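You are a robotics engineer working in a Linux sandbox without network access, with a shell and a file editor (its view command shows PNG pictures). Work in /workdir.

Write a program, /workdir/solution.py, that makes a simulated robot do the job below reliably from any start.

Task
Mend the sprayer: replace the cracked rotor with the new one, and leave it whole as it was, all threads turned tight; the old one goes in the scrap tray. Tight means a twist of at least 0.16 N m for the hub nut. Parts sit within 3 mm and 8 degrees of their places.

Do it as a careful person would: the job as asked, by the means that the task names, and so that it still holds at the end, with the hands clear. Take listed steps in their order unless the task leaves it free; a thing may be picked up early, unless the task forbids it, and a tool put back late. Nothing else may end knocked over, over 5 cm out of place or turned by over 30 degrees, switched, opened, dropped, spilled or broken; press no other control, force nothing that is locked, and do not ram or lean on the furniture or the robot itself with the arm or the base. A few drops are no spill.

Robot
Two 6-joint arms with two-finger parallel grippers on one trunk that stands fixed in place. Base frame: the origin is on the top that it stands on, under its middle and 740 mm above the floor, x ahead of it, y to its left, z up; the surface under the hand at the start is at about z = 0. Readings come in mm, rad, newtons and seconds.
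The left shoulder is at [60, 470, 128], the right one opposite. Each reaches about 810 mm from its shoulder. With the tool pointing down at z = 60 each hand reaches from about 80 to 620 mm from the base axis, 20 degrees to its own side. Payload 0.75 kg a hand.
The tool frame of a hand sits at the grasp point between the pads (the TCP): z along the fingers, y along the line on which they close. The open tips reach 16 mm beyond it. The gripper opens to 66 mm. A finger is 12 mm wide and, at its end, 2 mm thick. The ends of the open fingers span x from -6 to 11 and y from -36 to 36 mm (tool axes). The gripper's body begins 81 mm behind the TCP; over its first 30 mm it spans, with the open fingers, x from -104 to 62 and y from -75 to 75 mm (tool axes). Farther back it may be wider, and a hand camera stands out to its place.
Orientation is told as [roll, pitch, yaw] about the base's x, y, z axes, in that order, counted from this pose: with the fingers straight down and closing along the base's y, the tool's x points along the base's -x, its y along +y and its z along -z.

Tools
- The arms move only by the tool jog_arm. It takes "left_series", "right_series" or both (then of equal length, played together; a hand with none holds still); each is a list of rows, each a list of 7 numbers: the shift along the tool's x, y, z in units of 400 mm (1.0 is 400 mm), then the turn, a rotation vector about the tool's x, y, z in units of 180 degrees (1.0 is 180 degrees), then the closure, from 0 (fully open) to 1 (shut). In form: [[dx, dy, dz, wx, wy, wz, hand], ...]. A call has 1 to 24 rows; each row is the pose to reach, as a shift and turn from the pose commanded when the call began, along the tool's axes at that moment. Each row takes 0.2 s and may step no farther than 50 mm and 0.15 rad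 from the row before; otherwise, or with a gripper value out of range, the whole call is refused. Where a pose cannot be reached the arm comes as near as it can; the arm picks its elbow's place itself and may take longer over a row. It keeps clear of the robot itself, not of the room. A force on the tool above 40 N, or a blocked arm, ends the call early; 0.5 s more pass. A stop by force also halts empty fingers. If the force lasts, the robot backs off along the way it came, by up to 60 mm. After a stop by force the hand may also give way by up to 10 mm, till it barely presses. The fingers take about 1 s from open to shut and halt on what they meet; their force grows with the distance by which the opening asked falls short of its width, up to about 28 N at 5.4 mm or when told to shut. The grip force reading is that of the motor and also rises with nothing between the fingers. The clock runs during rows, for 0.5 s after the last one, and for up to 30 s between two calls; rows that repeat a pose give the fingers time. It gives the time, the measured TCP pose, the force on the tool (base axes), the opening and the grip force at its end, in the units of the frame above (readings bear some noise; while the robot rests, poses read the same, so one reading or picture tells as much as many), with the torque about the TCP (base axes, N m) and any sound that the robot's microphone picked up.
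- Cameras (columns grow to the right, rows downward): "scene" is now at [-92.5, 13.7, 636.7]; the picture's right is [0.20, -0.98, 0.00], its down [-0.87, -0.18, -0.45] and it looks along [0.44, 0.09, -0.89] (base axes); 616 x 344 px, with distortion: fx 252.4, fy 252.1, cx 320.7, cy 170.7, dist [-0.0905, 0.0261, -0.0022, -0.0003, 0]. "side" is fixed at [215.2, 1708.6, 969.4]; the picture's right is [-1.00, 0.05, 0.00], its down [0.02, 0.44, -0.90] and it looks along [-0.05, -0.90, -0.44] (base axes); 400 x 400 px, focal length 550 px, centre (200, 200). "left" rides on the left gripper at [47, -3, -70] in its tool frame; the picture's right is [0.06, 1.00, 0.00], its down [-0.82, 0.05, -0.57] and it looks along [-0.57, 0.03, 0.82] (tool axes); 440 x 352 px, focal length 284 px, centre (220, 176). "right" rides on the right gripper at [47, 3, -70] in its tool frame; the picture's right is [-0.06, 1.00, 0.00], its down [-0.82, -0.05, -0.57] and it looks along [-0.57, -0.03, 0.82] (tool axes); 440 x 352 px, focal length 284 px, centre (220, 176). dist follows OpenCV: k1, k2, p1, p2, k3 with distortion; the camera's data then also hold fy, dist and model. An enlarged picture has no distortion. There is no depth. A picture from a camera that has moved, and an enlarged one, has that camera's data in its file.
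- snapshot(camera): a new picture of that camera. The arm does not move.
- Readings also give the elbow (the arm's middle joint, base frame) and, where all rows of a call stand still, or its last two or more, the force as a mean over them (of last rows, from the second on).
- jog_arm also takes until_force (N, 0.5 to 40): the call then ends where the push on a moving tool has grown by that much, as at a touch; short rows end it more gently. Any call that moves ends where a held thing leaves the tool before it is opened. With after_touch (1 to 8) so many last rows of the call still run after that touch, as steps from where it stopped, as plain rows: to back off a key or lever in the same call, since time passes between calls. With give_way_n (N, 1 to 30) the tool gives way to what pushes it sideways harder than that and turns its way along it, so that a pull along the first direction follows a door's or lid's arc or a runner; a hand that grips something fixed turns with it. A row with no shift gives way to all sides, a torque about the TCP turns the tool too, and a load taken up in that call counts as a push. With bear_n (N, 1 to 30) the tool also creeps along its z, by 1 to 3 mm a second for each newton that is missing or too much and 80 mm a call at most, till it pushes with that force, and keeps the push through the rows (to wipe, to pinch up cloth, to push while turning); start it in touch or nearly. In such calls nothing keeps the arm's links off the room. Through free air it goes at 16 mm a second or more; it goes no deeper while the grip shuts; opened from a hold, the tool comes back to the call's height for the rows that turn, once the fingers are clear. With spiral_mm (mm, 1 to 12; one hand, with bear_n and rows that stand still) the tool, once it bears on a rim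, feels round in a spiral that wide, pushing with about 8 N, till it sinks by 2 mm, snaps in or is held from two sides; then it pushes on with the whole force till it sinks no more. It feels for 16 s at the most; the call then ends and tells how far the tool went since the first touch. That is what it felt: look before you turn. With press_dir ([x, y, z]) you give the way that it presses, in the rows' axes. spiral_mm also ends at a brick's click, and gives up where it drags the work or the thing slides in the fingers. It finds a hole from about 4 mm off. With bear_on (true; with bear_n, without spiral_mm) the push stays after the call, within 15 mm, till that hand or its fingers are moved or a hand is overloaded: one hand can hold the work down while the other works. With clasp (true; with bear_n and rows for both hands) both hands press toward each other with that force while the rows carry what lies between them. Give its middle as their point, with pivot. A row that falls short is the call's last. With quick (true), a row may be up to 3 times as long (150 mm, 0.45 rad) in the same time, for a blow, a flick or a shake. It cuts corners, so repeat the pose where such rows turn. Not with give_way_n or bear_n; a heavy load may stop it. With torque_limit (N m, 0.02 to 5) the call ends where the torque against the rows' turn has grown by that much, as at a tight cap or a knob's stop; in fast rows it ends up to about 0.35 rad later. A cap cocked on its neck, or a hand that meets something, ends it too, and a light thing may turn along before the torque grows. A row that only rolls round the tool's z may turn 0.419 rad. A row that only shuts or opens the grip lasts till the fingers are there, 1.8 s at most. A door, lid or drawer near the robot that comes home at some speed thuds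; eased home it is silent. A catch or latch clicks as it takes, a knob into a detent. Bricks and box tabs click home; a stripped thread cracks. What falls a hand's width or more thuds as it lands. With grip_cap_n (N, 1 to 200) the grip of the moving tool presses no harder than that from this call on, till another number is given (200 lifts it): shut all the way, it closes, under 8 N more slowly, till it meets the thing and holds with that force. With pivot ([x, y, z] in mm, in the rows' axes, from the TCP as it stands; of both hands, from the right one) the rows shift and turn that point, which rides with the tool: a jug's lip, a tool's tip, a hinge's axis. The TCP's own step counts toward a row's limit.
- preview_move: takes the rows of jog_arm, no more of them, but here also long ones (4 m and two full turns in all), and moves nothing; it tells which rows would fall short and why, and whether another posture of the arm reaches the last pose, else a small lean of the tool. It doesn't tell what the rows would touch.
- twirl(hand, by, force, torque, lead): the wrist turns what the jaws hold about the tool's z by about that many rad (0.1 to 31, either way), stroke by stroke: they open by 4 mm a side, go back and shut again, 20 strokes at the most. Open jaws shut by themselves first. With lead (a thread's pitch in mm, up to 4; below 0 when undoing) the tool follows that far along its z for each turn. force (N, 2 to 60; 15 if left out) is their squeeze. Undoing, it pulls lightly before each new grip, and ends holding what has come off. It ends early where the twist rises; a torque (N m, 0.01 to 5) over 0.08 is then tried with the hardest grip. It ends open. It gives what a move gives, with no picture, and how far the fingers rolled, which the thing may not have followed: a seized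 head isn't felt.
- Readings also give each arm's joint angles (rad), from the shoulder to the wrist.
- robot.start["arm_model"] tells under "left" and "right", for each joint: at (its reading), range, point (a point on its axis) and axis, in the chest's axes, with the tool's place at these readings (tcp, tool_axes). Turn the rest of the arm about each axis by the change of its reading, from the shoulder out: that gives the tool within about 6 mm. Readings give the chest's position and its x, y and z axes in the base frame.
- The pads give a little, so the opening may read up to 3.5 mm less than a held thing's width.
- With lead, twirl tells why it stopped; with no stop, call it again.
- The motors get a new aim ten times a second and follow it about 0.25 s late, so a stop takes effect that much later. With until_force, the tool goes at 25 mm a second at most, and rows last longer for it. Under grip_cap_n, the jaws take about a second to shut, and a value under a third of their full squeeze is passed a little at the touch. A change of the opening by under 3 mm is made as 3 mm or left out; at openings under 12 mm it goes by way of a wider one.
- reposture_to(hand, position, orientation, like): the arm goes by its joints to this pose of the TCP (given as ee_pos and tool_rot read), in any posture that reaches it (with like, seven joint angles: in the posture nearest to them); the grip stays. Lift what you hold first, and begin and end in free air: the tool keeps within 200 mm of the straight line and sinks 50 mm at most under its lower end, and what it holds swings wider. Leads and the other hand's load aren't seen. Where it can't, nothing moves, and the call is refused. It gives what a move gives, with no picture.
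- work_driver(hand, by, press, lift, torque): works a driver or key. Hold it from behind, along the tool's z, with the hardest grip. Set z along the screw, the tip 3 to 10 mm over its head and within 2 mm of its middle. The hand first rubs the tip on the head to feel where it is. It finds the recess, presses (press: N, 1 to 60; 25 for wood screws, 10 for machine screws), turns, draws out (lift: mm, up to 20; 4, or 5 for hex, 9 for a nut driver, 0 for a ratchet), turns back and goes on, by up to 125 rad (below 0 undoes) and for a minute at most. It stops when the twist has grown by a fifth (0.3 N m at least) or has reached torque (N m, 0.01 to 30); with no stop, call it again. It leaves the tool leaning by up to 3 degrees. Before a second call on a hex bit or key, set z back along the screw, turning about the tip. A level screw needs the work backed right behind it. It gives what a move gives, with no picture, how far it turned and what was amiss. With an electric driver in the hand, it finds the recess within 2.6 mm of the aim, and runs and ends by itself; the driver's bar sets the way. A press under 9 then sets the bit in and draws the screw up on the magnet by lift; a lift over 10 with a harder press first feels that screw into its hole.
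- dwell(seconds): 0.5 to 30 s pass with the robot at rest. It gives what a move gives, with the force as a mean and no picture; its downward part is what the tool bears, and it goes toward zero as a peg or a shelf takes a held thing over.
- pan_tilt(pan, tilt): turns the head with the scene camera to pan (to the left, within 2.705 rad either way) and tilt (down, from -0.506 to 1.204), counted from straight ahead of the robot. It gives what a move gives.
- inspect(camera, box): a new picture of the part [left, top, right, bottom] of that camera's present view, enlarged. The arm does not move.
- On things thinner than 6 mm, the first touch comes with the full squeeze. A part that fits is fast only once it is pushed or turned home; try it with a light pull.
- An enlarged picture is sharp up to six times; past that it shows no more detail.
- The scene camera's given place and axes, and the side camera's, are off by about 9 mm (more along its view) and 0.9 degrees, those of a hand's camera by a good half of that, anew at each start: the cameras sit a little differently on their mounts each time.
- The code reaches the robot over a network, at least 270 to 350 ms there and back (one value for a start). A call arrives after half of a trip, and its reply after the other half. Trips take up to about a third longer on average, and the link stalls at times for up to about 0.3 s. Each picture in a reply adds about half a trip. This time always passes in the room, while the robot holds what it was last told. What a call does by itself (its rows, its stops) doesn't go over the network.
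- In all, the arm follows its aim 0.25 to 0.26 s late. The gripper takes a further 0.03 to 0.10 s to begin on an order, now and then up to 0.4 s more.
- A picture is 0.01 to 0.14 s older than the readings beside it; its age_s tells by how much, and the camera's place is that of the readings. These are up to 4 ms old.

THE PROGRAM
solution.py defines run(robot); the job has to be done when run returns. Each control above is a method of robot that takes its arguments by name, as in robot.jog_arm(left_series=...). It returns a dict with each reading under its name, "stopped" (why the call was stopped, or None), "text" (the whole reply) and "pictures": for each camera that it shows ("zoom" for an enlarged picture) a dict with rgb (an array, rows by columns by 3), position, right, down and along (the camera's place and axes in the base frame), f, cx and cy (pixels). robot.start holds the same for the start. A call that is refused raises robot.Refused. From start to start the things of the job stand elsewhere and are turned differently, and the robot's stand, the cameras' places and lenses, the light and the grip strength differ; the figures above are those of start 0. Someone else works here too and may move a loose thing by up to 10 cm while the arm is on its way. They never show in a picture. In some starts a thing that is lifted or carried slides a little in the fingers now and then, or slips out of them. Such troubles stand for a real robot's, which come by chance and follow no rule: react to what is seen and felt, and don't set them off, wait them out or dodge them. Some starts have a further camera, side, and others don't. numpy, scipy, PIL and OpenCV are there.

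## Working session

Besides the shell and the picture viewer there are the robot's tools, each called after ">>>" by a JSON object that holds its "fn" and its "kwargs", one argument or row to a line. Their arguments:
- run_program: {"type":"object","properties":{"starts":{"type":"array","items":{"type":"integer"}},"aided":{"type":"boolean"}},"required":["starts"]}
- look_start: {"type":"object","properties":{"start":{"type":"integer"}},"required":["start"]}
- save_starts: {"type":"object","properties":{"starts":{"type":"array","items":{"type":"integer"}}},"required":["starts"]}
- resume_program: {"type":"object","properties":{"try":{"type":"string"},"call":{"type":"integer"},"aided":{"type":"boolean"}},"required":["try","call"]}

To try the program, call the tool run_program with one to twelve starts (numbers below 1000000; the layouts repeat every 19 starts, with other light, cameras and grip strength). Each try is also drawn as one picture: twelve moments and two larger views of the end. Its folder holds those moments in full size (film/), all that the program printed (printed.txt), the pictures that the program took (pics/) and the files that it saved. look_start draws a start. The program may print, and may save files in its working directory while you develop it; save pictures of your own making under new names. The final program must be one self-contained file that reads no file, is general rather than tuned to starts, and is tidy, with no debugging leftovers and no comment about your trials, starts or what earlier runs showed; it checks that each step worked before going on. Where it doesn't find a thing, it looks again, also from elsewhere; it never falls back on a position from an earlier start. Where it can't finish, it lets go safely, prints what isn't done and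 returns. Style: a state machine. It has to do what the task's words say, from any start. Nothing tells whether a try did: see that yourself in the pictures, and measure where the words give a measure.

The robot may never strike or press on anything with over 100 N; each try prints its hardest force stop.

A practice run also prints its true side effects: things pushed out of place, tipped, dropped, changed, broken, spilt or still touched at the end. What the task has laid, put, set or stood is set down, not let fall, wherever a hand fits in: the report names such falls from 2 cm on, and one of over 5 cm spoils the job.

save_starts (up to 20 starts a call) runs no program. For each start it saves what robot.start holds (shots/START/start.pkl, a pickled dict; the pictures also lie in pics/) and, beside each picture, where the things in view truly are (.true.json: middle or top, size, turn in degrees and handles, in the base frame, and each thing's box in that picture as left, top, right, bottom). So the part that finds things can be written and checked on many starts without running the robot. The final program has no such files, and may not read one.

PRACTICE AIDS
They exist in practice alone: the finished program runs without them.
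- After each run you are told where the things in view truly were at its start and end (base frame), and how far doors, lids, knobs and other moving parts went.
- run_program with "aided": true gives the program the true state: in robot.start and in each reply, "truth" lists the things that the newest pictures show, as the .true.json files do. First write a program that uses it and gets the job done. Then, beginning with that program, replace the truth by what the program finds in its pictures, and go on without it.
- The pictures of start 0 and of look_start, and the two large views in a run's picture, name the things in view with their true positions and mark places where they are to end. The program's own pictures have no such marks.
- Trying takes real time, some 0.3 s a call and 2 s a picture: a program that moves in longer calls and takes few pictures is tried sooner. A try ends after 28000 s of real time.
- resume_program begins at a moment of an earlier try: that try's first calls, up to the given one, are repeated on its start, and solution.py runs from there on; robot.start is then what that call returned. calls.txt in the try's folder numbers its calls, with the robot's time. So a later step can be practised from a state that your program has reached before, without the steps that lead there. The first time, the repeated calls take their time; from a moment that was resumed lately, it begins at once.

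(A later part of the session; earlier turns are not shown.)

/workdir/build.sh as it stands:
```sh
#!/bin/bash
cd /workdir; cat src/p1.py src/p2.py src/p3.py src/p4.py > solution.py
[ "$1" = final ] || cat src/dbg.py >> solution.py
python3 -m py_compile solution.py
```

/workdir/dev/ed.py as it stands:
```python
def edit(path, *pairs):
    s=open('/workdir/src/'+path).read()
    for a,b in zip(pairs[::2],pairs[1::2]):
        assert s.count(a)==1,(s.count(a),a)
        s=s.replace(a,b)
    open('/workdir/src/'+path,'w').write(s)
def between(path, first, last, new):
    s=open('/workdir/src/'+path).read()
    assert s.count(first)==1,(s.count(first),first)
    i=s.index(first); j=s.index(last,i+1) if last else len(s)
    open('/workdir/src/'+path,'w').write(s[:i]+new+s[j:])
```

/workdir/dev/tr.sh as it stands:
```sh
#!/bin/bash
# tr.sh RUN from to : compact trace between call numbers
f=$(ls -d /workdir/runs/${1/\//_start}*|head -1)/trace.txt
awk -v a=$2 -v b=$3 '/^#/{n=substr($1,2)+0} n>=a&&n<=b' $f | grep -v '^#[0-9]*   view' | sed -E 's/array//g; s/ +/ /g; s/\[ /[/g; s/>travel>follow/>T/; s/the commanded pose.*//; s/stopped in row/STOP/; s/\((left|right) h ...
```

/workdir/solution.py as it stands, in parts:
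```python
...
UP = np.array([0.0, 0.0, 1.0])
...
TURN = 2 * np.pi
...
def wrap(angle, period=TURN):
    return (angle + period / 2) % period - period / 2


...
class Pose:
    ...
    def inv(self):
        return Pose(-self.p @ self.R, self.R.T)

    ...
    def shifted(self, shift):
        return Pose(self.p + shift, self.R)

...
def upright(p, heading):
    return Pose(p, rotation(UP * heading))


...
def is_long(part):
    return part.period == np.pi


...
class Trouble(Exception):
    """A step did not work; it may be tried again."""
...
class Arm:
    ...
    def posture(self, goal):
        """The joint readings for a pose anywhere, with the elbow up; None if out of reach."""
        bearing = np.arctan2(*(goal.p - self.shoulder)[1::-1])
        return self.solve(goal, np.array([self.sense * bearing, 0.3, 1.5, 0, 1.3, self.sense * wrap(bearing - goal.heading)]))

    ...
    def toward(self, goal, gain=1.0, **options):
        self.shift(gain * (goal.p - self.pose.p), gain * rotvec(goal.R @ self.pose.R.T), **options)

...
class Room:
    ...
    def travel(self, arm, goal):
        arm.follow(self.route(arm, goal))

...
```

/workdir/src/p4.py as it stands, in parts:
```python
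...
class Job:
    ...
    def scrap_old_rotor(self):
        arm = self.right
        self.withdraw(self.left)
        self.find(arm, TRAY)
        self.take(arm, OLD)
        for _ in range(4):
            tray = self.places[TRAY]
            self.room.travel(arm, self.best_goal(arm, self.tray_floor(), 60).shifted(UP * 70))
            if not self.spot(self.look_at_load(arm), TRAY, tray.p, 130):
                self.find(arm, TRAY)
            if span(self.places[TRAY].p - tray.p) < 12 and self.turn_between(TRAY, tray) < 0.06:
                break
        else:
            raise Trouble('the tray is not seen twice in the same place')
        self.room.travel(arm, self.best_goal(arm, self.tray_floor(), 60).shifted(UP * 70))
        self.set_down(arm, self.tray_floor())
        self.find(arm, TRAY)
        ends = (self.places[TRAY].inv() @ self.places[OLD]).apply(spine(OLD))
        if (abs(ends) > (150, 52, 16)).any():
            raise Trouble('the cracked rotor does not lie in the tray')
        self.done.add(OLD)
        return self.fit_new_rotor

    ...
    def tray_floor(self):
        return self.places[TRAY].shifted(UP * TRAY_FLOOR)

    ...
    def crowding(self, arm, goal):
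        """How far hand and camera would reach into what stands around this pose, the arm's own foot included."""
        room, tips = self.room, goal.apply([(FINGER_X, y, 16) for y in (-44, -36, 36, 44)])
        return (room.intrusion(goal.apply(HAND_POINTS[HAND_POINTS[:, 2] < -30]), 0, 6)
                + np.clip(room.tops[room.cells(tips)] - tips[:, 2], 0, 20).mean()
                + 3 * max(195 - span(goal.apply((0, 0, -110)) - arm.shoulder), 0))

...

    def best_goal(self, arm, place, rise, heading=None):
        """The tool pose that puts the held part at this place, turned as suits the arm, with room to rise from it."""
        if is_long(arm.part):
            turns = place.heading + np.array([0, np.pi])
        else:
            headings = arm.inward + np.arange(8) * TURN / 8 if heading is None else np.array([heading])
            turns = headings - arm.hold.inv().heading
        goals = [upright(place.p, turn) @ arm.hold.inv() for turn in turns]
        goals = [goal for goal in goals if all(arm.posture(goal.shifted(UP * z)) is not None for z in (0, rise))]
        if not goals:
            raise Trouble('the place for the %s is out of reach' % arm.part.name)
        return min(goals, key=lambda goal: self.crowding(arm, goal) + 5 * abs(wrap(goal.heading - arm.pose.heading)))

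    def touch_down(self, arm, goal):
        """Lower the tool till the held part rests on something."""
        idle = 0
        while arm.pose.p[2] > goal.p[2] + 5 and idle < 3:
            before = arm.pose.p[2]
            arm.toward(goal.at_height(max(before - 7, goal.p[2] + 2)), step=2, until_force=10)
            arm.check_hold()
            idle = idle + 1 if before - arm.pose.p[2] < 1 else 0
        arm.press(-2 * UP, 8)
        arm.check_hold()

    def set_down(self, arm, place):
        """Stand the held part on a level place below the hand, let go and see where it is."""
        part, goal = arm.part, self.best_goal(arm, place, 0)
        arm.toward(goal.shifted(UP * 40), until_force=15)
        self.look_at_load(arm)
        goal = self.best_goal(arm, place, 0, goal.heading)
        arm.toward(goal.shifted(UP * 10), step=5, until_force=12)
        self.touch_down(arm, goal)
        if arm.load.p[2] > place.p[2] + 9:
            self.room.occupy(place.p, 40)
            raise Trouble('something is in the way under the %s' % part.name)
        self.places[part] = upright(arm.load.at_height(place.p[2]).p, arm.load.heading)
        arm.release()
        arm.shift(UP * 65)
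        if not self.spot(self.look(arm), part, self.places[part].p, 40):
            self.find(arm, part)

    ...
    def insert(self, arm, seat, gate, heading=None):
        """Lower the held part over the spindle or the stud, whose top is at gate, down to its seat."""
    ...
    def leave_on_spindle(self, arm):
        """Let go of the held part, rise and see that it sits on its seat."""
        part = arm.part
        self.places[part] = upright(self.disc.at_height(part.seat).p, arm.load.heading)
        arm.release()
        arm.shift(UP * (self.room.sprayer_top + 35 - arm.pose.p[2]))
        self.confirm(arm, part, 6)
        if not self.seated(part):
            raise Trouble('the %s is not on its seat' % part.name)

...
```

```bash
cd /workdir && python - <<'EOF'
import sys; sys.path.insert(0,'dev')
from ed import edit, between
between('p4.py','    def best_goal(self','    def touch_down(self','''    def best_goal(self, arm, place, rise, heading=None):
        """The tool pose that puts the held part at this place, with room to rise, at a heading or as suits the arm."""
        headings = arm.inward + np.arange(8) * TURN / 8 if heading is None else np.array([heading])
        turns = headings - arm.hold.inv().heading
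        if is_long(arm.part):
            turns += wrap(place.heading - turns, np.pi)
        goals = [upright(place.p, turn) @ arm.hold.inv() for turn in turns]
        goals = [goal for goal in goals if all(arm.posture(goal.shifted(UP * z)) is not None for z in (0, rise))]
        if not goals:
            raise Trouble('the place for the %s is out of reach' % arm.part.name)
        return min(goals, key=lambda goal: self.crowding(arm, goal) + 3 * abs(wrap(goal.heading - arm.pose.heading)))

''')
edit('p4.py',
"        part, goal = arm.part, self.best_goal(arm, place, 0)\n        arm.toward(goal.shifted(UP * 40), until_force=15)\n",
"        part = arm.part\n        arm.toward(self.best_goal(arm, place, 0, arm.pose.heading).shifted(UP * 40), until_force=15)\n",
"        goal = self.best_goal(arm, place, 0, goal.heading)\n", "        goal = self.best_goal(arm, place, 0, arm.pose.heading)\n",
"""        self.room.travel(arm, self.best_goal(arm, self.tray_floor(), 60).shifted(UP * 70))
        self.set_down(arm, self.tray_floor())""",
"""        arm.toward(self.best_goal(arm, self.tray_floor(), 0, arm.pose.heading).shifted(UP * 70))
        self.set_down(arm, self.tray_floor())""",
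"self.best_goal(arm, self.tray_floor(), 60)", "self.best_goal(arm, self.tray_floor(), 70)")
EOF
./build.sh; python -m pyflakes solution.py 2>/dev/null | head; python -c "import ast;ast.parse(open('/workdir/solution.py').read())"
```

```text
(no output)
```

>>> {"fn": "run_program", "kwargs": {
  "starts": [24,26,27,28,33,36,44,47,49,51,53,56],
  "aided": true
}}

```text
start 24: the program ran to its end; ended at 634 s after 369 calls; force stops 0; side effects: none; picture: runs/020_start24/film.png
truly, at the start (base frame, mm): new rotor middle [225.0, 367.0, 11.0], turned 66.0 degrees; thrust ring middle [298.0, 50.0, 103.0], turned -90.0 degrees; hub nut middle [298.0, 50.0, 123.0], turned -90.0 degrees; cracked rotor middle [298.0, 50.0, 86.0], turned -90.0 degrees; wash scrap tray top [318.0, -241.0, 4.0], turned 14.0 degrees; leaflet middle [599.0, 161.0, 133.0], turned -94.0 degrees; scrap tray middle [318.0, -241.0, 18.0], turned 14.0 degrees; long chime bar middle [8.0, -90.0, 3.0], turned -95.0 degrees
truly, at the end (base frame, mm): new rotor middle [299.0, 49.0, 86.0], turned 90.0 degrees; thrust ring middle [299.0, 50.0, 103.0], turned -106.0 degrees; hub nut middle [298.0, 50.0, 123.0], turned 130.0 degrees; cracked rotor middle [313.0, -242.0, 15.0], turned -166.0 degrees; wash scrap tray top [318.0, -241.0, 4.0], turned 14.0 degrees; scrap tray middle [318.0, -241.0, 18.0], turned 14.0 degrees
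The hub nut is on its seat, tightened to a reading of 0.43 N m.
The sprayer is mended.

start 26: the program ran to its end; ended at 648 s after 375 calls; force stops 0; side effects: none; picture: runs/020_start26/film.png
truly, at the start (base frame, mm): new rotor middle [180.0, 338.0, 11.0], turned -174.0 degrees; hub nut middle [248.0, 50.0, 123.0], turned -90.0 degrees; cracked rotor middle [248.0, 50.0, 86.0], turned -90.0 degrees; leaflet middle [563.0, 66.0, 133.0], turned -88.0 degrees; scrap tray middle [187.0, -236.0, 18.0], turned -5.0 degrees
truly, at the end (base frame, mm): new rotor middle [249.0, 50.0, 86.0], turned -90.0 degrees; thrust ring middle [249.0, 50.0, 103.0], turned -91.0 degrees; hub nut middle [248.0, 50.0, 123.0], turned 92.0 degrees; cracked rotor middle [194.0, -239.0, 15.0], turned -5.0 degrees; wash scrap tray top [187.0, -236.0, 4.0], turned -5.0 degrees; scrap tray middle [187.0, -236.0, 18.0], turned -5.0 degrees
The hub nut is on its seat, tightened to a reading of 0.44 N m.
The sprayer is mended.

start 27: the program ran to its end; ended at 616 s after 349 calls; force stops 0; side effects: none; picture: runs/020_start27/film.png
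truly, at the start (base frame, mm): new rotor middle [253.0, 338.0, 11.0], turned -107.0 degrees; thrust ring middle [398.0, 50.0, 103.0], turned -90.0 degrees; hub nut middle [398.0, 50.0, 123.0], turned -90.0 degrees; cracked rotor middle [398.0, 50.0, 86.0], turned -90.0 degrees; wash scrap tray top [511.0, -235.0, 4.0], turned 1.0 degrees; long chime bar middle [108.0, -90.0, 3.0], turned -95.0 degrees; short chime bar middle [48.0, 130.0, 3.0], turned -79.0 degrees; scrap tray middle [511.0, -235.0, 18.0], turned 1.0 degrees; leaflet middle [658.0, 121.0, 133.0], turned -88.0 degrees
truly, at the end (base frame, mm): new rotor middle [398.0, 51.0, 86.0], turned -90.0 degrees; thrust ring middle [398.0, 50.0, 103.0], turned -83.0 degrees; hub nut middle [398.0, 50.0, 123.0], turned -60.0 degrees; cracked rotor middle [504.0, -234.0, 15.0], turned -179.0 degrees; wash scrap tray top [511.0, -235.0, 4.0], turned 1.0 degrees; short chime bar middle [48.0, 130.0, 3.0], turned -79.0 degrees; long chime bar middle [108.0, -90.0, 3.0], turned -95.0 degrees; scrap tray middle [511.0, -235.0, 18.0], turned 1.0 degrees
The hub nut is on its seat, tightened to a reading of 0.62 N m.
The sprayer is mended.

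start 28: the program ran to its end; ended at 1298 s after 802 calls; force stops 0; side effects: none; picture: runs/020_start28/film.png
truly, at the start (base frame, mm): new rotor middle [389.0, 226.0, 11.0], turned 169.0 degrees; thrust ring middle [398.0, 50.0, 103.0], turned -90.0 degrees; hub nut middle [398.0, 50.0, 123.0], turned -90.0 degrees; cracked rotor middle [398.0, 50.0, 86.0], turned -90.0 degrees; wash scrap tray top [469.0, -293.0, 4.0], turned 5.0 degrees; long chime bar middle [108.0, -90.0, 3.0], turned -95.0 degrees; short chime bar middle [48.0, 130.0, 3.0], turned -79.0 degrees; scrap tray middle [469.0, -293.0, 18.0], turned 5.0 degrees
truly, at the end (base frame, mm): new rotor middle [399.0, 51.0, 86.0], turned 92.0 degrees; thrust ring middle [399.0, 49.0, 103.0], turned -84.0 degrees; hub nut middle [398.0, 50.0, 123.0], turned -60.0 degrees; cracked rotor middle [469.0, -293.0, 15.0], turned -174.0 degrees; wash scrap tray top [469.0, -293.0, 4.0], turned 5.0 degrees; scrap tray middle [469.0, -293.0, 18.0], turned 5.0 degrees; long chime bar middle [108.0, -90.0, 3.0], turned -95.0 degrees; short chime bar middle [48.0, 130.0, 3.0], turned -79.0 degrees
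fit_new_rotor: the place for the new rotor is out of reach
fit_new_rotor: the new rotor does not go on
fit_new_rotor: the new rotor does not go on
fit_new_rotor: the new rotor does not go on
fit_ring: the place for the thrust ring is out of reach
The hub nut is on its seat, tightened to a reading of 0.65 N m.
The sprayer is mended.

start 33: the program ran to its end; ended at 633 s after 356 calls; force stops 0; side effects: none; picture: runs/020_start33/film.png
truly, at the start (base frame, mm): new rotor middle [249.0, 336.0, 11.0], turned 103.0 degrees; thrust ring middle [298.0, 50.0, 103.0], turned -90.0 degrees; hub nut middle [298.0, 50.0, 123.0], turned -90.0 degrees; cracked rotor middle [298.0, 50.0, 86.0], turned -90.0 degrees; wash scrap tray top [313.0, -238.0, 4.0], turned -6.0 degrees; scrap tray middle [313.0, -238.0, 18.0], turned -6.0 degrees; long chime bar middle [8.0, -90.0, 3.0], turned -95.0 degrees; leaflet middle [622.0, 38.0, 133.0], turned -89.0 degrees
truly, at the end (base frame, mm): new rotor middle [297.0, 49.0, 86.0], turned 90.0 degrees; thrust ring middle [298.0, 50.0, 103.0], turned -91.0 degrees; hub nut middle [298.0, 50.0, 123.0], turned -60.0 degrees; cracked rotor middle [319.0, -240.0, 15.0], turned -6.0 degrees; wash scrap tray top [313.0, -238.0, 4.0], turned -6.0 degrees; scrap tray middle [313.0, -238.0, 18.0], turned -6.0 degrees
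The hub nut is on its seat, tightened to a reading of 0.46 N m.
The sprayer is mended.

start 36: the program ran to its end; ended at 641 s after 368 calls; force stops 0; side effects: none; picture: runs/020_start36/film.png
truly, at the start (base frame, mm): new rotor middle [403.0, 285.0, 11.0], turned 160.0 degrees; thrust ring middle [398.0, 50.0, 103.0], turned -90.0 degrees; hub nut middle [398.0, 50.0, 123.0], turned -90.0 degrees; cracked rotor middle [398.0, 50.0, 86.0], turned -90.0 degrees; wash scrap tray top [360.0, -307.0, 4.0], turned 10.0 degrees; long chime bar middle [108.0, -90.0, 3.0], turned -95.0 degrees; short chime bar middle [48.0, 130.0, 3.0], turned -79.0 degrees; scrap tray middle [360.0, -307.0, 18.0], turned 10.0 degrees
truly, at the end (base frame, mm): new rotor middle [399.0, 49.0, 86.0], turned 90.0 degrees; thrust ring middle [398.0, 50.0, 103.0], turned -105.0 degrees; hub nut middle [398.0, 50.0, 123.0], turned -63.0 degrees; cracked rotor middle [366.0, -307.0, 15.0], turned -170.0 degrees; wash scrap tray top [360.0, -307.0, 4.0], turned 10.0 degrees; scrap tray middle [360.0, -307.0, 18.0], turned 10.0 degrees; short chime bar middle [48.0, 130.0, 3.0], turned -79.0 degrees; long chime bar middle [108.0, -90.0, 3.0], turned -95.0 degrees
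The hub nut is on its seat, tightened to a reading of 0.58 N m.
The sprayer is mended.

start 44: the program ran to its end; ended at 623 s after 351 calls; force stops 0; side effects: none; picture: runs/020_start44/film.png
truly, at the start (base frame, mm): new rotor middle [264.0, 307.0, 11.0], turned -119.0 degrees; thrust ring middle [298.0, 50.0, 103.0], turned -90.0 degrees; hub nut middle [298.0, 50.0, 123.0], turned -90.0 degrees; cracked rotor middle [298.0, 50.0, 86.0], turned -90.0 degrees; wash scrap tray top [329.0, -302.0, 4.0], turned 8.0 degrees; leaflet middle [520.0, 156.0, 133.0], turned -81.0 degrees; scrap tray middle [329.0, -302.0, 18.0], turned 8.0 degrees; long chime bar middle [8.0, -90.0, 3.0], turned -95.0 degrees
truly, at the end (base frame, mm): new rotor middle [298.0, 49.0, 86.0], turned -91.0 degrees; thrust ring middle [297.0, 51.0, 103.0], turned -100.0 degrees; hub nut middle [298.0, 50.0, 123.0], turned -57.0 degrees; cracked rotor middle [326.0, -304.0, 15.0], turned -172.0 degrees; wash scrap tray top [329.0, -302.0, 4.0], turned 8.0 degrees; scrap tray middle [329.0, -302.0, 18.0], turned 8.0 degrees; leaflet middle [520.0, 156.0, 133.0], turned -81.0 degrees
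The hub nut is on its seat, tightened to a reading of 0.47 N m.
The sprayer is mended.

start 47: the program ran to its end; ended at 676 s after 371 calls; force stops 0; side effects: none; picture: runs/020_start47/film.png
truly, at the start (base frame, mm): new rotor middle [389.0, 226.0, 11.0], turned 169.0 degrees; thrust ring middle [398.0, 50.0, 103.0], turned -90.0 degrees; hub nut middle [398.0, 50.0, 123.0], turned -90.0 degrees; cracked rotor middle [398.0, 50.0, 86.0], turned -90.0 degrees; wash scrap tray top [469.0, -293.0, 4.0], turned 5.0 degrees; long chime bar middle [108.0, -90.0, 3.0], turned -95.0 degrees; short chime bar middle [48.0, 130.0, 3.0], turned -79.0 degrees; scrap tray middle [469.0, -293.0, 18.0], turned 5.0 degrees
truly, at the end (base frame, mm): new rotor middle [398.0, 49.0, 86.0], turned 90.0 degrees; thrust ring middle [398.0, 49.0, 103.0], turned -90.0 degrees; hub nut middle [398.0, 50.0, 123.0], turned -72.0 degrees; cracked rotor middle [462.0, -294.0, 15.0], turned -175.0 degrees; wash scrap tray top [469.0, -293.0, 4.0], turned 5.0 degrees; scrap tray middle [469.0, -293.0, 18.0], turned 5.0 degrees; long chime bar middle [108.0, -90.0, 3.0], turned -95.0 degrees; short chime bar middle [48.0, 130.0, 3.0], turned -79.0 degrees
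The hub nut is on its seat, tightened to a reading of 0.45 N m.
The sprayer is mended.

start 49: the program ran to its end; ended at 707 s after 406 calls; force stops 0; side effects: none; picture: runs/020_start49/film.png
truly, at the start (base frame, mm): new rotor middle [203.0, 312.0, 11.0], turned 20.0 degrees; hub nut middle [198.0, 50.0, 123.0], turned -90.0 degrees; cracked rotor middle [198.0, 50.0, 86.0], turned -90.0 degrees; leaflet middle [508.0, 55.0, 133.0], turned -92.0 degrees
truly, at the end (base frame, mm): new rotor middle [199.0, 50.0, 86.0], turned 90.0 degrees; thrust ring middle [198.0, 50.0, 103.0], turned -90.0 degrees; hub nut middle [198.0, 50.0, 123.0], turned -103.0 degrees; cracked rotor middle [49.0, -235.0, 15.0], turned -7.0 degrees; wash scrap tray top [59.0, -233.0, 4.0], turned -7.0 degrees; scrap tray middle [59.0, -233.0, 18.0], turned -7.0 degrees
The hub nut is on its seat, tightened to a reading of 0.44 N m.
The sprayer is mended.

start 51: the program ran to its end; ended at 638 s after 367 calls; force stops 0; side effects: none; picture: runs/020_start51/film.png
truly, at the start (base frame, mm): new rotor middle [241.0, 342.0, 11.0], turned -156.0 degrees; thrust ring middle [298.0, 50.0, 103.0], turned -90.0 degrees; hub nut middle [298.0, 50.0, 123.0], turned -90.0 degrees; cracked rotor middle [298.0, 50.0, 86.0], turned -90.0 degrees; leaflet middle [566.0, 74.0, 133.0], turned -102.0 degrees; scrap tray middle [199.0, -280.0, 18.0], turned -9.0 degrees; long chime bar middle [8.0, -90.0, 3.0], turned -95.0 degrees; short chime bar middle [-52.0, 130.0, 3.0], turned -79.0 degrees
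truly, at the end (base frame, mm): new rotor middle [298.0, 49.0, 86.0], turned -90.0 degrees; thrust ring middle [298.0, 51.0, 103.0], turned -88.0 degrees; hub nut middle [298.0, 50.0, 123.0], turned 122.0 degrees; cracked rotor middle [192.0, -279.0, 15.0], turned -9.0 degrees; wash scrap tray top [199.0, -280.0, 4.0], turned -9.0 degrees; scrap tray middle [199.0, -280.0, 18.0], turned -9.0 degrees
The hub nut is on its seat, tightened to a reading of 0.54 N m.
The sprayer is mended.

start 53: the program ran to its end; ended at 641 s after 389 calls; force stops 0; side effects: none; picture: runs/020_start53/film.png
truly, at the start (base frame, mm): new rotor middle [294.0, 335.0, 11.0], turned 102.0 degrees; thrust ring middle [298.0, 50.0, 103.0], turned -90.0 degrees; hub nut middle [298.0, 50.0, 123.0], turned -90.0 degrees; cracked rotor middle [298.0, 50.0, 86.0], turned -90.0 degrees; scrap tray middle [219.0, -228.0, 18.0], turned 15.0 degrees; leaflet middle [557.0, 55.0, 133.0], turned -103.0 degrees; long chime bar middle [8.0, -90.0, 3.0], turned -95.0 degrees
truly, at the end (base frame, mm): new rotor middle [299.0, 50.0, 86.0], turned 90.0 degrees; thrust ring middle [299.0, 50.0, 103.0], turned -90.0 degrees; hub nut middle [298.0, 50.0, 123.0], turned -56.0 degrees; cracked rotor middle [218.0, -227.0, 15.0], turned -165.0 degrees; wash scrap tray top [219.0, -228.0, 4.0], turned 15.0 degrees; scrap tray middle [219.0, -228.0, 18.0], turned 15.0 degrees
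scrap_old_rotor: the cracked rotor slipped out of the right hand
The hub nut is on its seat, tightened to a reading of 0.46 N m.
The sprayer is mended.

start 56: the program ran to its end; ended at 661 s after 374 calls; force stops 0; side effects: none; picture: runs/020_start56/film.png
truly, at the start (base frame, mm): new rotor middle [35.0, 282.0, 11.0], turned -16.0 degrees; thrust ring middle [198.0, 50.0, 103.0], turned -90.0 degrees; hub nut middle [198.0, 50.0, 123.0], turned -90.0 degrees; cracked rotor middle [198.0, 50.0, 86.0], turned -90.0 degrees; wash scrap tray top [179.0, -273.0, 4.0], turned 0.0 degrees; leaflet middle [455.0, 46.0, 133.0], turned -74.0 degrees; scrap tray middle [179.0, -273.0, 18.0], turned 0.0 degrees
truly, at the end (base frame, mm): new rotor middle [198.0, 49.0, 86.0], turned -91.0 degrees; thrust ring middle [198.0, 49.0, 103.0], turned -91.0 degrees; hub nut middle [198.0, 50.0, 123.0], turned 80.0 degrees; cracked rotor middle [182.0, -274.0, 15.0], turned -179.0 degrees; wash scrap tray top [179.0, -273.0, 4.0], turned 0.0 degrees; scrap tray middle [179.0, -273.0, 18.0], turned 0.0 degrees; leaflet middle [455.0, 46.0, 133.0], turned -74.0 degrees
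The hub nut is on its seat, tightened to a reading of 0.43 N m.
The sprayer is mended.
```

```bash
cd /workdir && n=$(grep -n "fit_new_rotor>fit_on_spindle>take>lift" runs/020_start28/trace.txt | head -1 | sed -E 's/.*:#([0-9]+).*/\1/'); dev/tr.sh 020/28 $((n-2)) $((n+62)) 175 | grep -v "disc v"
```

```text
 fit v46 new rotor [389.6 234.3 -0.6] h169 t(0.4 0.9) edged 0.98 fill 0.98 spill 0.00 play 0.1 TRUE [389.0, 226.0, 11.0] y169.0 t0
#194 341s l fit_new_rotor>close_on>grip n2 | [392.3 233.6 19.8] h-11 t(-0.2 -0.1) f[1.5 -1.4 3.4] mz0.00 o51.1 q7 0.42
#195 342s l fit_new_rotor>lift>toward n4 | [388.7 236.2 26.6] h-11 t(0.5 1.5) f[-0.2 -0.5 -4.1] mz0.03 o51.1 q7 0.42
#196 344s l fit_new_rotor>lift>toward n5 | [393.7 233.4 46.4] h-11 t(0.2 0.2) f[-0.4 -1.2 -3.6] mz0.00 o51.1 q7 0.42
#197 346s l fit_new_rotor>lift>toward n5 | [393.2 232.8 67.2] h-11 t(-0.3 -0.2) f[2.5 -1.3 -2.7] mz0.03 o51.1 q7 0.41
 fit v47 new rotor [390.7 233.9 47. ] h169 t(0.9 2.2) edged 0.94 fill 0.99 spill 0.06 play 0.1 hold [2.8 0.7 20.2] TRUE [389.0, 226.0, 60.0] y169.0 t1
#199 349s l fit_new_rotor>insert>T n4 | [394.3 231.3 158.8] h-11 t(-0.5 -0.3) f[0. -0.2 -2.9] mz-0.04 o51.1 q7 0.41
#200 352s l fit_new_rotor>insert>T n12 | [393.7 234.4 168.4] h-89 t(0.7 1.6) f[1.3 -1.2 -2. ] mz0.06 o51.1 q7 -0.93
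#201 355s l fit_new_rotor>insert>T n8 | [406.7 47.4 174.1] h-90 t(1.0 1.8) f[-0.5 -0.7 -0.2] mz-0.04 o51.1 q7 -0.70
 fit v48 new rotor [411.9 46.3 166.1] h91 t(-1.9 3.0) edged 0.81 fill 0.96 spill 0.20 play 0.1 hold [1.7 1.5 24.3] TRUE [402.0, 45.0, 176.0] y90.0 t4
#203 358s l fit_new_rotor>settle>toward n3 until | [407.4 49.2 159.3] h-90 t(1.8 0.9) f[4. -5.6 -0.5] mz0.00 o51.1 q7 -0.69
#204 359s l fit_new_rotor>settle>toward n1 | [407.4 49.5 158.6] h-90 t(1.8 1.0) f[5.2 -5.8 0.8] mz0.00 o51.1 q7 -0.69
#205 360s l fit_new_rotor>settle>toward n1 | [405.8 50.1 159.9] h-90 t(1.5 1.3) f[-3.4 3.7 -2. ] mz0.01 o51.1 q7 -0.69
#206 361s l fit_new_rotor>settle>toward n1 | [405.3 49.3 159.9] h-90 t(1.5 1.3) f[0.2 -0.5 0.7] mz0.02 o51.1 q7 -0.70
#207 362s l fit_new_rotor>settle>toward n1 | [404.9 49.2 156.6] h-90 t(1.3 1.9) f[-4.5 7.3 -2.1] mz0.03 o51.1 q7 -0.70
 fit v49 new rotor [405.4 53.1 136.5] h90 t(-0.4 -0.2) edged 0.86 fill 0.93 spill 0.11 play 0.1 hold [3.3 0.1 20.2] TRUE [391.0, 57.0, 132.0] y89.0 t3
#209 364s l fit_new_rotor>settle>toward n2 until | [405.8 47.2 144.8] h-90 t(1.4 1.4) f[2.7 -3.9 11.2] mz0.02 o51.1 q7 -0.70
#210 365s l fit_new_rotor>settle>toward n1 until | [405.5 47.5 144.6] h-89 t(1.9 0.8) f[0.4 -1.1 16.6] mz0.00 o51.1 q7 -0.69
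#211 366s l fit_new_rotor>settle>toward n1 until | [405.7 47.3 143.8] h-89 t(1.7 0.6) f[-3.9 3. 18.2] mz0.05 o51.1 q7 -0.69
#212 368s l fit_new_rotor>settle>toward n1 until | [405.9 47.1 143.3] h-90 t(1.6 0.6) f[-8.6 8.2 22. ] mz-0.04 o51.4 q7 -0.69
#213 369s l fit_new_rotor>settle>toward n1 until | [405.8 46.9 141.6] h-90 t(1.4 0.7) f[-2.3 1.5 27. ] mz0.01 o51.4 q7 -0.69
#214 370s l fit_new_rotor>settle>toward n1 until | [410.7 46.9 118.3] h-90 t(0.3 2.2) f[4.6 -6. 15. ] mz0.05 o47.4 q7 -0.70
 fit v50 new rotor [410.3 51.3 99.6] h89 t(0.6 -1.1) edged 0.13 fill 0.84 spill 0.75 play 1.0 hold [3.7 -0.5 18.9] TRUE [398.0, 57.0, 113.0] y104.0 t28
 fit v50 new rotor [416.3 46.2 98.4] h107 t(5.3 14.2) edged 0.31 fill 0.92 spill 0.63 play 0.3 hold [-1.5 5.5 20. ] TRUE [398.0, 57.0, 113.0] y104.0 t28
 fit v50 new rotor [411.7 47.3 119. ] h102 t(3.6 30.9) edged 0.78 fill 0.97 spill 0.24 play 0.1 hold [0.5 1. -0.6] TRUE [398.0, 57.0, 113.0] y104.0 t28
 fit v50 new rotor [415.9 49.1 98.5] h109 t(2.6 7.4) edged 0.31 fill 0.92 spill 0.63 play 0.4 hold [1.4 5.1 20. ] TRUE [398.0, 57.0, 113.0] y104.0 t28
 fit v50 new rotor [416.3 46.2 98.4] h107 t(5.3 14.3) edged 0.31 fill 0.92 spill 0.63 play 0.3 hold [-1.5 5.5 20. ] TRUE [398.0, 57.0, 113.0] y104.0 t28
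#216 374s l recover>touch_down>toward n4 until | [411.2 45.9 115.3] h-90 t(0.2 2.2) f[-5.4 5.7 -2.1] mz0.03 o46.2 q7 -0.70 STOP 3 the force on the tool changed by as much 
#217 376s l recover>touch_down>toward n4 until | [411.3 45.9 115.5] h-90 t(0.2 2.2) f[-4.4 5.9 -2.3] mz0.02 o46.2 q7 -0.70 STOP 4 the force on the tool changed by as much 
#218 378s l recover>touch_down>toward n4 until | [411. 45.9 115.2] h-90 t(0.3 2.0) f[-2.3 3.2 -1.2] mz-0.01 o46.2 q7 -0.69 STOP 4 the force on the tool changed by as much 
#219 379s l recover>touch_down>toward n4 until | [411.2 45.6 114.9] h-90 t(0.4 1.9) f[-1.3 2.7 -0.9] mz-0.04 o46.2 q7 -0.69 STOP 3 the force on the tool changed by as much 
#220 382s l recover>touch_down>press n8 bear_,press | [410.9 45.8 113.9] h-90 t(0.6 1.7) f[4.8 -6. 3.5] mz0.02 o46.2 q7 -0.69 
#221 383s l recover>release>grip n2 | [411.1 46. 113.7] h-90 t(0.7 1.8) f[1.5 -1.8 0.5] mz-0.03 o65.9 q7 -0.69 
#222 386s l recover n6 until | [414.9 42.7 149.3] h-90 t(0.5 2.2) f[1.8 -2.2 1.1] mz-0.01 o65.9 q7 -0.71 ['left hand out of reach, approached as far as the arm can: row 5 (row
#223 387s l fit_new_rotor>release>grip n2 | [414.4 43.3 147.4] h-90 t(0.3 2.5) f[-0.2 0.7 0.7] mz-0.02 o65.9 q7 -0.71
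#224 390s l fit_new_rotor>approach>T n4 | [409.1 137.2 143.1] h-90 t(-0.2 3.0) f[-1.1 1.5 -2.3] mz-0.02 o65.9 q7 -0.80
#225 395s l fit_new_rotor>approach>T n22 | [411.4 134.6 150.4] h55 t(0.7 0.7) f[4.7 -4.9 0.1] mz0.04 o65.9 q7 1.70
#226 398s l fit_new_rotor>approach>T n7 | [411.6 135.8 152.1] h101 t(0.5 -0.5) f[-0.2 0. -2.8] mz-0.01 o65.9 q7 2.51
#227 399s l fit_new_rotor>approach>T n4 | [410.2 49. 165.5] h101 t(-0.4 0.5) f[-4.4 6.6 -1.6] mz-0.04 o65.9 q7 2.63
 fit v51 new rotor [412.6 46.1 122.7] h110 t(0.0 -0.4) edged 0.27 fill 0.73 spill 0.42 play 0.5 TRUE [398.0, 56.0, 112.0] y103.0 t27
 fit v51 new rotor [411.9 44.4 117.6] h51 t(0.2 0.1) edged 0.19 fill 0.77 spill 0.57 play 0.7 TRUE [398.0, 56.0, 112.0] y103.0 t27
#229 402s l fit_new_rotor>grasp>approach n1 | [411.1 47.8 167.8] h101 t(-0.7 1.0) f[0.4 0.4 0.4] mz-0.01 o65.9 q7 2.63
#230 407s l fit_new_rotor>find>T n22 | [409.6 44.8 161. ] h-34 t(0.6 -10.0) f[6.1 -7.5 1.7] mz0.04 o65.9 q7 0.29
#231 410s l fit_new_rotor>find>T n9 | [408.4 45.7 172.9] h-90 t(-0.7 -16.4) f[-3.4 4.6 -1.5] mz0.03 o65.9 q7 -0.77
 fit v52 new rotor [407.6 67.5 133.2] h100 t(-0.2 0.7) edged 0.22 fill 0.58 spill 0.38 play 0.2 TRUE [398.0, 50.0, 86.0] y89.0 t0
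 fit v52 new rotor [414.4 -149.3 1.1] h100 t(0.0 0.1) edged 0.25 fill 0.86 spill 0.48 play 1.8 TRUE [398.0, 50.0, 86.0] y89.0 t0
 fit v52 new rotor [423.3 -103. 0.2] h80 t(-0.0 0.0) edged 0.18 fill 0.84 spill 0.61 play 1.1 TRUE [398.0, 50.0, 86.0] y89.0 t0
 fit v52 new rotor [433. -35.2 -0.4] h87 t(0.0 0.0) edged 0.21 fill 0.80 spill 0.49 play 1.7 TRUE [398.0, 50.0, 86.0] y89.0 t0
 fit v52 new rotor [407.6 67.5 133.2] h100 t(-0.2 0.7) edged 0.22 fill 0.58 spill 0.38 play 0.2 TRUE [398.0, 50.0, 86.0] y89.0 t0
 fit v52 new rotor [398.4 -7.2 60.6] h103 t(0.1 0.0) edged 0.19 fill 0.79 spill 0.56 play 1.0 TRUE [398.0, 50.0, 86.0] y89.0 t0
 fit v52 new rotor [410.6 46.5 89.8] h90 t(-0.8 1.4) edged 0.82 fill 0.90 spill 0.17 play 0.3 TRUE [398.0, 50.0, 86.0] y89.0 t0
#233 415s l fit_new_rotor>approach>T n3 | [411.2 43.6 160.8] h-90 t(-0.2 -0.2) f[-4.3 5.4 -1.3] mz0.00 o65.9 q7 -0.71
 fit v53 new rotor [407.8 50.8 75.6] h89 t(-0.0 -0.1) edged 0.96 fill 0.97 spill 0.17 play 0.4 TRUE [398.0, 50.0, 86.0] y89.0 t0
#235 418s l fit_new_rotor>approach>toward n6 until | [405.8 51.2 113. ] h-90 t(-0.3 0.8) f[6.9 -7.9 1.1] mz-0.02 o65.9 q7 -0.70
#236 419s l fit_new_rotor>settle>toward n1 until | [406.2 49. 118.6] h-91 t(-0.3 0.3) f[0.5 -0.4 -1.4] mz0.01 o65.9 q7 -0.71
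 fit v54 new rotor [409.5 48.3 90.9] h90 t(-0.0 0.1) edged 0.53 fill 0.89 spill 0.24 play 0.4 TRUE [398.0, 50.0, 86.0] y89.0 t0
 fit v54 new rotor [410.1 47.5 89. ] h90 t(-0.0 0.5) edged 0.59 fill 0.90 spill 0.25 play 0.4 TRUE [398.0, 50.0, 86.0] y89.0 t0
#238 422s l fit_new_rotor>approach>toward n2 until | [409.5 45.1 124.7] h-90 t(0.6 -0.7) f[-5.6 5.7 -1. ] mz-0.01 o65.9 q7 -0.70
#239 424s l fit_new_rotor>settle>toward n2 until | [411.2 43.1 117. ] h-90 t(1.0 -1.1) f[1.3 -0.7 1.5] mz0.01 o65.9 q7 -0.70
#240 425s l fit_new_rotor>settle>toward n1 | [409.7 46. 108.4] h-90 t(-0.1 0.4) f[-3. 4.7 -0.2] mz-0.02 o65.9 q7 -0.70
#241 426s l fit_new_rotor>settle>toward n1 | [410.5 44.7 110.2] h-90 t(-0.1 0.3) f[-5.2 5.9 -1.3] mz0.00 o65.9 q7 -0.70
 fit v55 new rotor [411.1 46.1 88. ] h89 t(-0.8 1.9) edged 0.95 fill 0.91 spill 0.19 play 0.2 TRUE [398.0, 50.0, 86.0] y89.0 t0
#243 428s l fit_new_rotor>settle>toward n1 | [411.4 43.5 109.7] h-90 t(0.1 -0.1) f[2.6 -2.5 1.4] mz-0.01 o65.9 q7 -0.70
#244 430s l fit_new_rotor>close_on>grip n2 | [411.5 43.3 109.7] h-90 t(0.2 -0.1) f[1.8 -1.6 4.2] mz-0.02 o51.4 q7 -0.70
#245 432s l fit_new_rotor>lift>toward n5 | [412. 42.4 127.7] h-90 t(0.0 0.1) f[-6.1 8. -3.2] mz-0.01 o51.4 q7 -0.70
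#246 434s l fit_new_rotor>lift>toward n5 | [412.6 40.9 149.3] h-90 t(0.0 -0.2) f[-4.8 5.7 -2.1] mz-0.02 o51.4 q7 -0.70
#247 435s l fit_new_rotor>lift>toward n2 | [413.4 40.1 159.1] h-90 t(0.2 -0.5) f[-0.5 -0.5 -0.2] mz0.00 o51.4 q7 -0.71
 fit v56 new rotor [413.9 43. 137.2] h89 t(-1.2 2.3) edged 0.86 fill 0.93 spill 0.09 play 0.1 hold [3.1 0.4 21.9] TRUE [399.0, 49.0, 134.0] y89.0 t0
#249 438s l fit_new_rotor>take>lift n6 | [404.1 51.7 175.3] h-90 t(-0.6 0.5) f[3.3 -5.7 -0.7] mz0.01 o51.4 q7 -0.71
#250 443s l fit_new_rotor>insert>T n22 | [404.3 54. 172.6] h57 t(-0.9 1.5) f[7. -8.9 1.6] mz0.02 o51.4 q7 1.86
#251 445s l fit_new_rotor>insert>T n5 | [406.6 55.8 172.2] h91 t(-1.1 1.9) f[7.1 -8.2 1.3] mz-0.04 o51.4 q7 2.44
 fit v57 new rotor [407.2 53. 149.9] h-89 t(0.7 -1.0) edged 0.72 fill 0.91 spill 0.26 play 0.2 hold [2.1 -0.2 22.4] TRUE [396.0, 53.0, 149.0] y-90.0 t5
#253 447s l fit_new_rotor>settle>toward n2 until | [407.4 55.9 165.5] h91 t(-1.1 1.7) f[-0.9 -0.2 -1.6] mz-0.02 o51.4 q7 2.44
#254 449s l fit_new_rotor>settle>toward n1 until | [405.9 54.7 161.2] h90 t(-1.0 1.4) f[-5.3 5.7 -2.2] mz0.04 o51.4 q7 2.44
#255 450s l fit_new_rotor>settle>toward n1 until | [406.6 54.1 154.4] h90 t(-0.5 0.8) f[-4.5 4.9 -2.8] mz-0.01 o51.4 q7 2.44
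 fit v58 new rotor [406.7 51.5 132.2] h-90 t(-0.0 0.1) edged 0.74 fill 0.90 spill 0.24 play 0.2 hold [2.2 0.1 22.3] TRUE [395.0, 52.0, 131.0] y-91.0 t6
#257 453s l fit_new_rotor>settle>toward n2 until | [406.8 53.3 143.6] h90 t(-0.8 1.2) f[4.4 -5.3 9.3] mz-0.01 o51.4 q7 2.44
```

```bash
cd /workdir && n=$(grep -n "recover" runs/020_start53/trace.txt | head -1 | sed -E 's/.*:#([0-9]+).*/\1/'); dev/tr.sh 020/53 $((n-10)) $((n+24)) 175 | grep -v "disc v"
```

```text
 fit v37 cracked rotor [290.8 47. 75.3] h-90 t(0.2 -0.1) edged 0.88 fill 0.99 spill 0.00 play 0.4 TRUE [298.0, 50.0, 86.0] y-90.0 t0
#148 260s r scrap_old_rotor>approach>toward n6 until | [289.1 52.7 110.5] h91 t(0.7 -4.3) f[5.5 10.4 1.4] mz0.02 o66.0 q7 -0.52
#149 261s r scrap_old_rotor>settle>toward n1 until | [289.8 48.6 119.5] h91 t(0.2 -5.6) f[5.3 8.7 0.7] mz0.03 o66.0 q7 -0.52
 fit v38 cracked rotor [290.8 46.9 75.3] h-90 t(0.2 0.2) edged 0.75 fill 0.97 spill 0.00 play 0.4 TRUE [298.0, 50.0, 86.0] y-90.0 t0
#151 264s r scrap_old_rotor>approach>toward n4 until | [291.1 50.5 101.1] h90 t(0.1 -5.9) f[3.9 7.3 0.6] mz0.02 o66.0 q7 -0.51
#152 265s r scrap_old_rotor>settle>toward n1 | [290.1 49.5 95.1] h90 t(0.1 -5.8) f[4.9 9.1 -0.2] mz0.03 o66.0 q7 -0.51
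 fit v39 cracked rotor [290.9 47.3 74.7] h-90 t(0.3 -0.5) edged 0.78 fill 0.97 spill 0.01 play 0.3 TRUE [298.0, 50.0, 86.0] y-90.0 t0
#154 267s r scrap_old_rotor>close_on>grip n2 | [289.9 49.3 95.6] h90 t(0.1 -5.9) f[2.1 4.2 0.7] mz0.01 o51.1 q7 -0.51
#155 269s r scrap_old_rotor>lift>toward n4 | [289.8 48.7 114.2] h90 t(0.1 -5.9) f[-0.8 -1.1 -3.1] mz0.00 o51.1 q7 -0.50
#156 272s r scrap_old_rotor>lift>toward n5 | [291.3 49.1 148.7] h89 t(-0.5 -7.2) f[-3.4 -6.6 -1.4] mz-0.03 o0.0 q7 -0.49 STOP 5 the held thing left the tool; the comma
#157 274s r recover>release>grip n2 | [290.8 48.7 151.1] h89 t(-0.3 -7.2) f[-4.2 -7.2 -1.6] mz-0.03 o66.0 q7 -0.49 
#158 275s r recover n2 until | [293.2 48.2 169.8] h89 t(-0.4 -7.2) f[-5. -7.3 -2.3] mz0.01 o66.0 q7 -0.48 
#159 276s r recover>find>T n2 | [291.8 47.2 168.9] h90 t(0.2 -16.1) f[4.5 7.3 0.7] mz0.01 o66.0 q7 -0.54 
 fit v40 cracked rotor [306.5 81.4 3.9] h-87 t(0.1 -0.1) edged 0.31 fill 0.75 spill 0.47 play 1.1 TRUE [298.0, 50.0, 86.0] y-90.0 t0
 fit v40 cracked rotor [296.1 185.9 1.5] h99 t(0.0 -0.2) edged 0.27 fill 0.76 spill 0.40 play 1.0 TRUE [298.0, 50.0, 86.0] y-90.0 t0
 fit v40 cracked rotor [280.5 156.8 0.7] h79 t(0.0 -0.1) edged 0.23 fill 0.73 spill 0.34 play 1.6 TRUE [298.0, 50.0, 86.0] y-90.0 t0
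 fit v40 cracked rotor [297.5 227.6 -0.9] h96 t(-0.0 -0.1) edged 0.36 fill 0.72 spill 0.27 play 1.4 TRUE [298.0, 50.0, 86.0] y-90.0 t0
 fit v40 cracked rotor [306.5 81.4 3.9] h-87 t(0.1 -0.1) edged 0.31 fill 0.75 spill 0.47 play 1.1 TRUE [298.0, 50.0, 86.0] y-90.0 t0
 fit v40 cracked rotor [290.2 47.2 74.9] h89 t(-0.0 0.0) edged 0.79 fill 0.87 spill 0.01 play 0.3 TRUE [298.0, 50.0, 86.0] y-90.0 t0
#161 282s r scrap_old_rotor>find>T n12 | [208.3 -229.9 240.9] h90 t(-0.2 21.0) f[1.8 2.8 0.7] mz-0.01 o66.0 q7 -0.55 
 fit v41 scrap tray [207.5 -232. -5.4] h14 t(0.0 0.1) edged 0.92 fill 1.00 spill 0.03 play 0.5 TRUE [219.0, -228.0, 18.0] y15.0 t0
#163 284s r scrap_old_rotor>release>grip n2 | [207.7 -231.2 240.4] h90 t(-0.1 21.2) f[2.9 2.8 0. ] mz0.02 o66.0 q7 -0.55
#164 288s r scrap_old_rotor>approach>T n13 | [289.3 43.4 160.9] h90 t(-0.2 -5.3) f[-4. -7.1 -3.6] mz-0.02 o66.0 q7 -0.49
 fit v42 cracked rotor [290.3 46.8 75.4] h89 t(-0.3 0.1) edged 0.87 fill 0.98 spill 0.00 play 0.5 TRUE [298.0, 50.0, 86.0] y-90.0 t0
#166 291s r scrap_old_rotor>approach>toward n7 until | [286.7 54.8 127.7] h90 t(-0.2 -5.7) f[0.6 1.3 1.4] mz0.02 o66.0 q7 -0.49
#167 293s r scrap_old_rotor>settle>toward n1 until | [287.5 50.2 104.9] h90 t(0.8 -4.3) f[4.6 8.9 0.6] mz0.00 o66.0 q7 -0.50
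#168 294s r scrap_old_rotor>settle>toward n2 until | [289.7 49.3 114.8] h90 t(0.3 -5.2) f[0. 0.9 -1.6] mz-0.04 o66.0 q7 -0.50
#169 295s r scrap_old_rotor>settle>toward n1 | [291.9 48.6 119.3] h89 t(0.0 -5.7) f[1.6 4.4 -2.3] mz0.03 o66.0 q7 -0.49
 fit v43 cracked rotor [290.2 46.6 75.4] h89 t(-0.1 -0.1) edged 0.77 fill 0.97 spill 0.00 play 0.4 TRUE [298.0, 50.0, 86.0] y-90.0 t0
#171 297s r scrap_old_rotor>approach>toward n4 until | [290. 49.9 101.3] h89 t(-0.0 -5.9) f[4.6 9.9 1.4] mz0.01 o66.0 q7 -0.49
#172 298s r scrap_old_rotor>settle>toward n1 | [289.2 48.6 97.7] h90 t(0.1 -5.6) f[4.7 9.3 0.8] mz0.02 o66.0 q7 -0.50
#173 300s r scrap_old_rotor>settle>toward n1 | [289.2 48.5 98. ] h90 t(0.0 -5.8) f[3.4 7.5 0.1] mz0.01 o66.0 q7 -0.50
#174 300s r scrap_old_rotor>settle>toward n1 | [289.1 48.6 98.3] h89 t(0.1 -5.8) f[0.6 1.6 -1.4] mz-0.02 o66.0 q7 -0.49
#175 302s r scrap_old_rotor>settle>toward n1 | [289.4 48.6 98.8] h89 t(0.1 -5.8) f[2.3 3.8 -1.4] mz0.02 o66.0 q7 -0.49
#176 302s r scrap_old_rotor>settle>toward n1 | [289.5 48.8 99.1] h89 t(0.0 -5.9) f[1.6 0.8 -0.7] mz0.00 o66.0 q7 -0.49
#177 304s r scrap_old_rotor>settle>toward n1 | [290.7 49.7 101.7] h90 t(-0.4 -6.2) f[-2.6 -3.8 -2. ] mz0.03 o66.0 q7 -0.50
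 fit v44 cracked rotor [290.3 47. 74.7] h89 t(-0.1 0.0) edged 0.80 fill 0.97 spill 0.00 play 0.3 TRUE [298.0, 50.0, 86.0] y-90.0 t0
#179 306s r scrap_old_rotor>settle>toward n1 | [291.1 50.4 100.7] h89 t(-0.4 -6.4) f[2.4 4.8 0.4] mz0.02 o66.0 q7 -0.50
#180 306s r scrap_old_rotor>settle>toward n1 | [290.2 49.2 100.4] h89 t(-0.5 -6.0) f[-3.9 -6.5 -1.4] mz0.01 o66.0 q7 -0.50
#181 308s r scrap_old_rotor>settle>toward n1 | [290.5 49.5 100.3] h89 t(-0.5 -6.1) f[0. 0.3 0.8] mz0.04 o66.0 q7 -0.50
```

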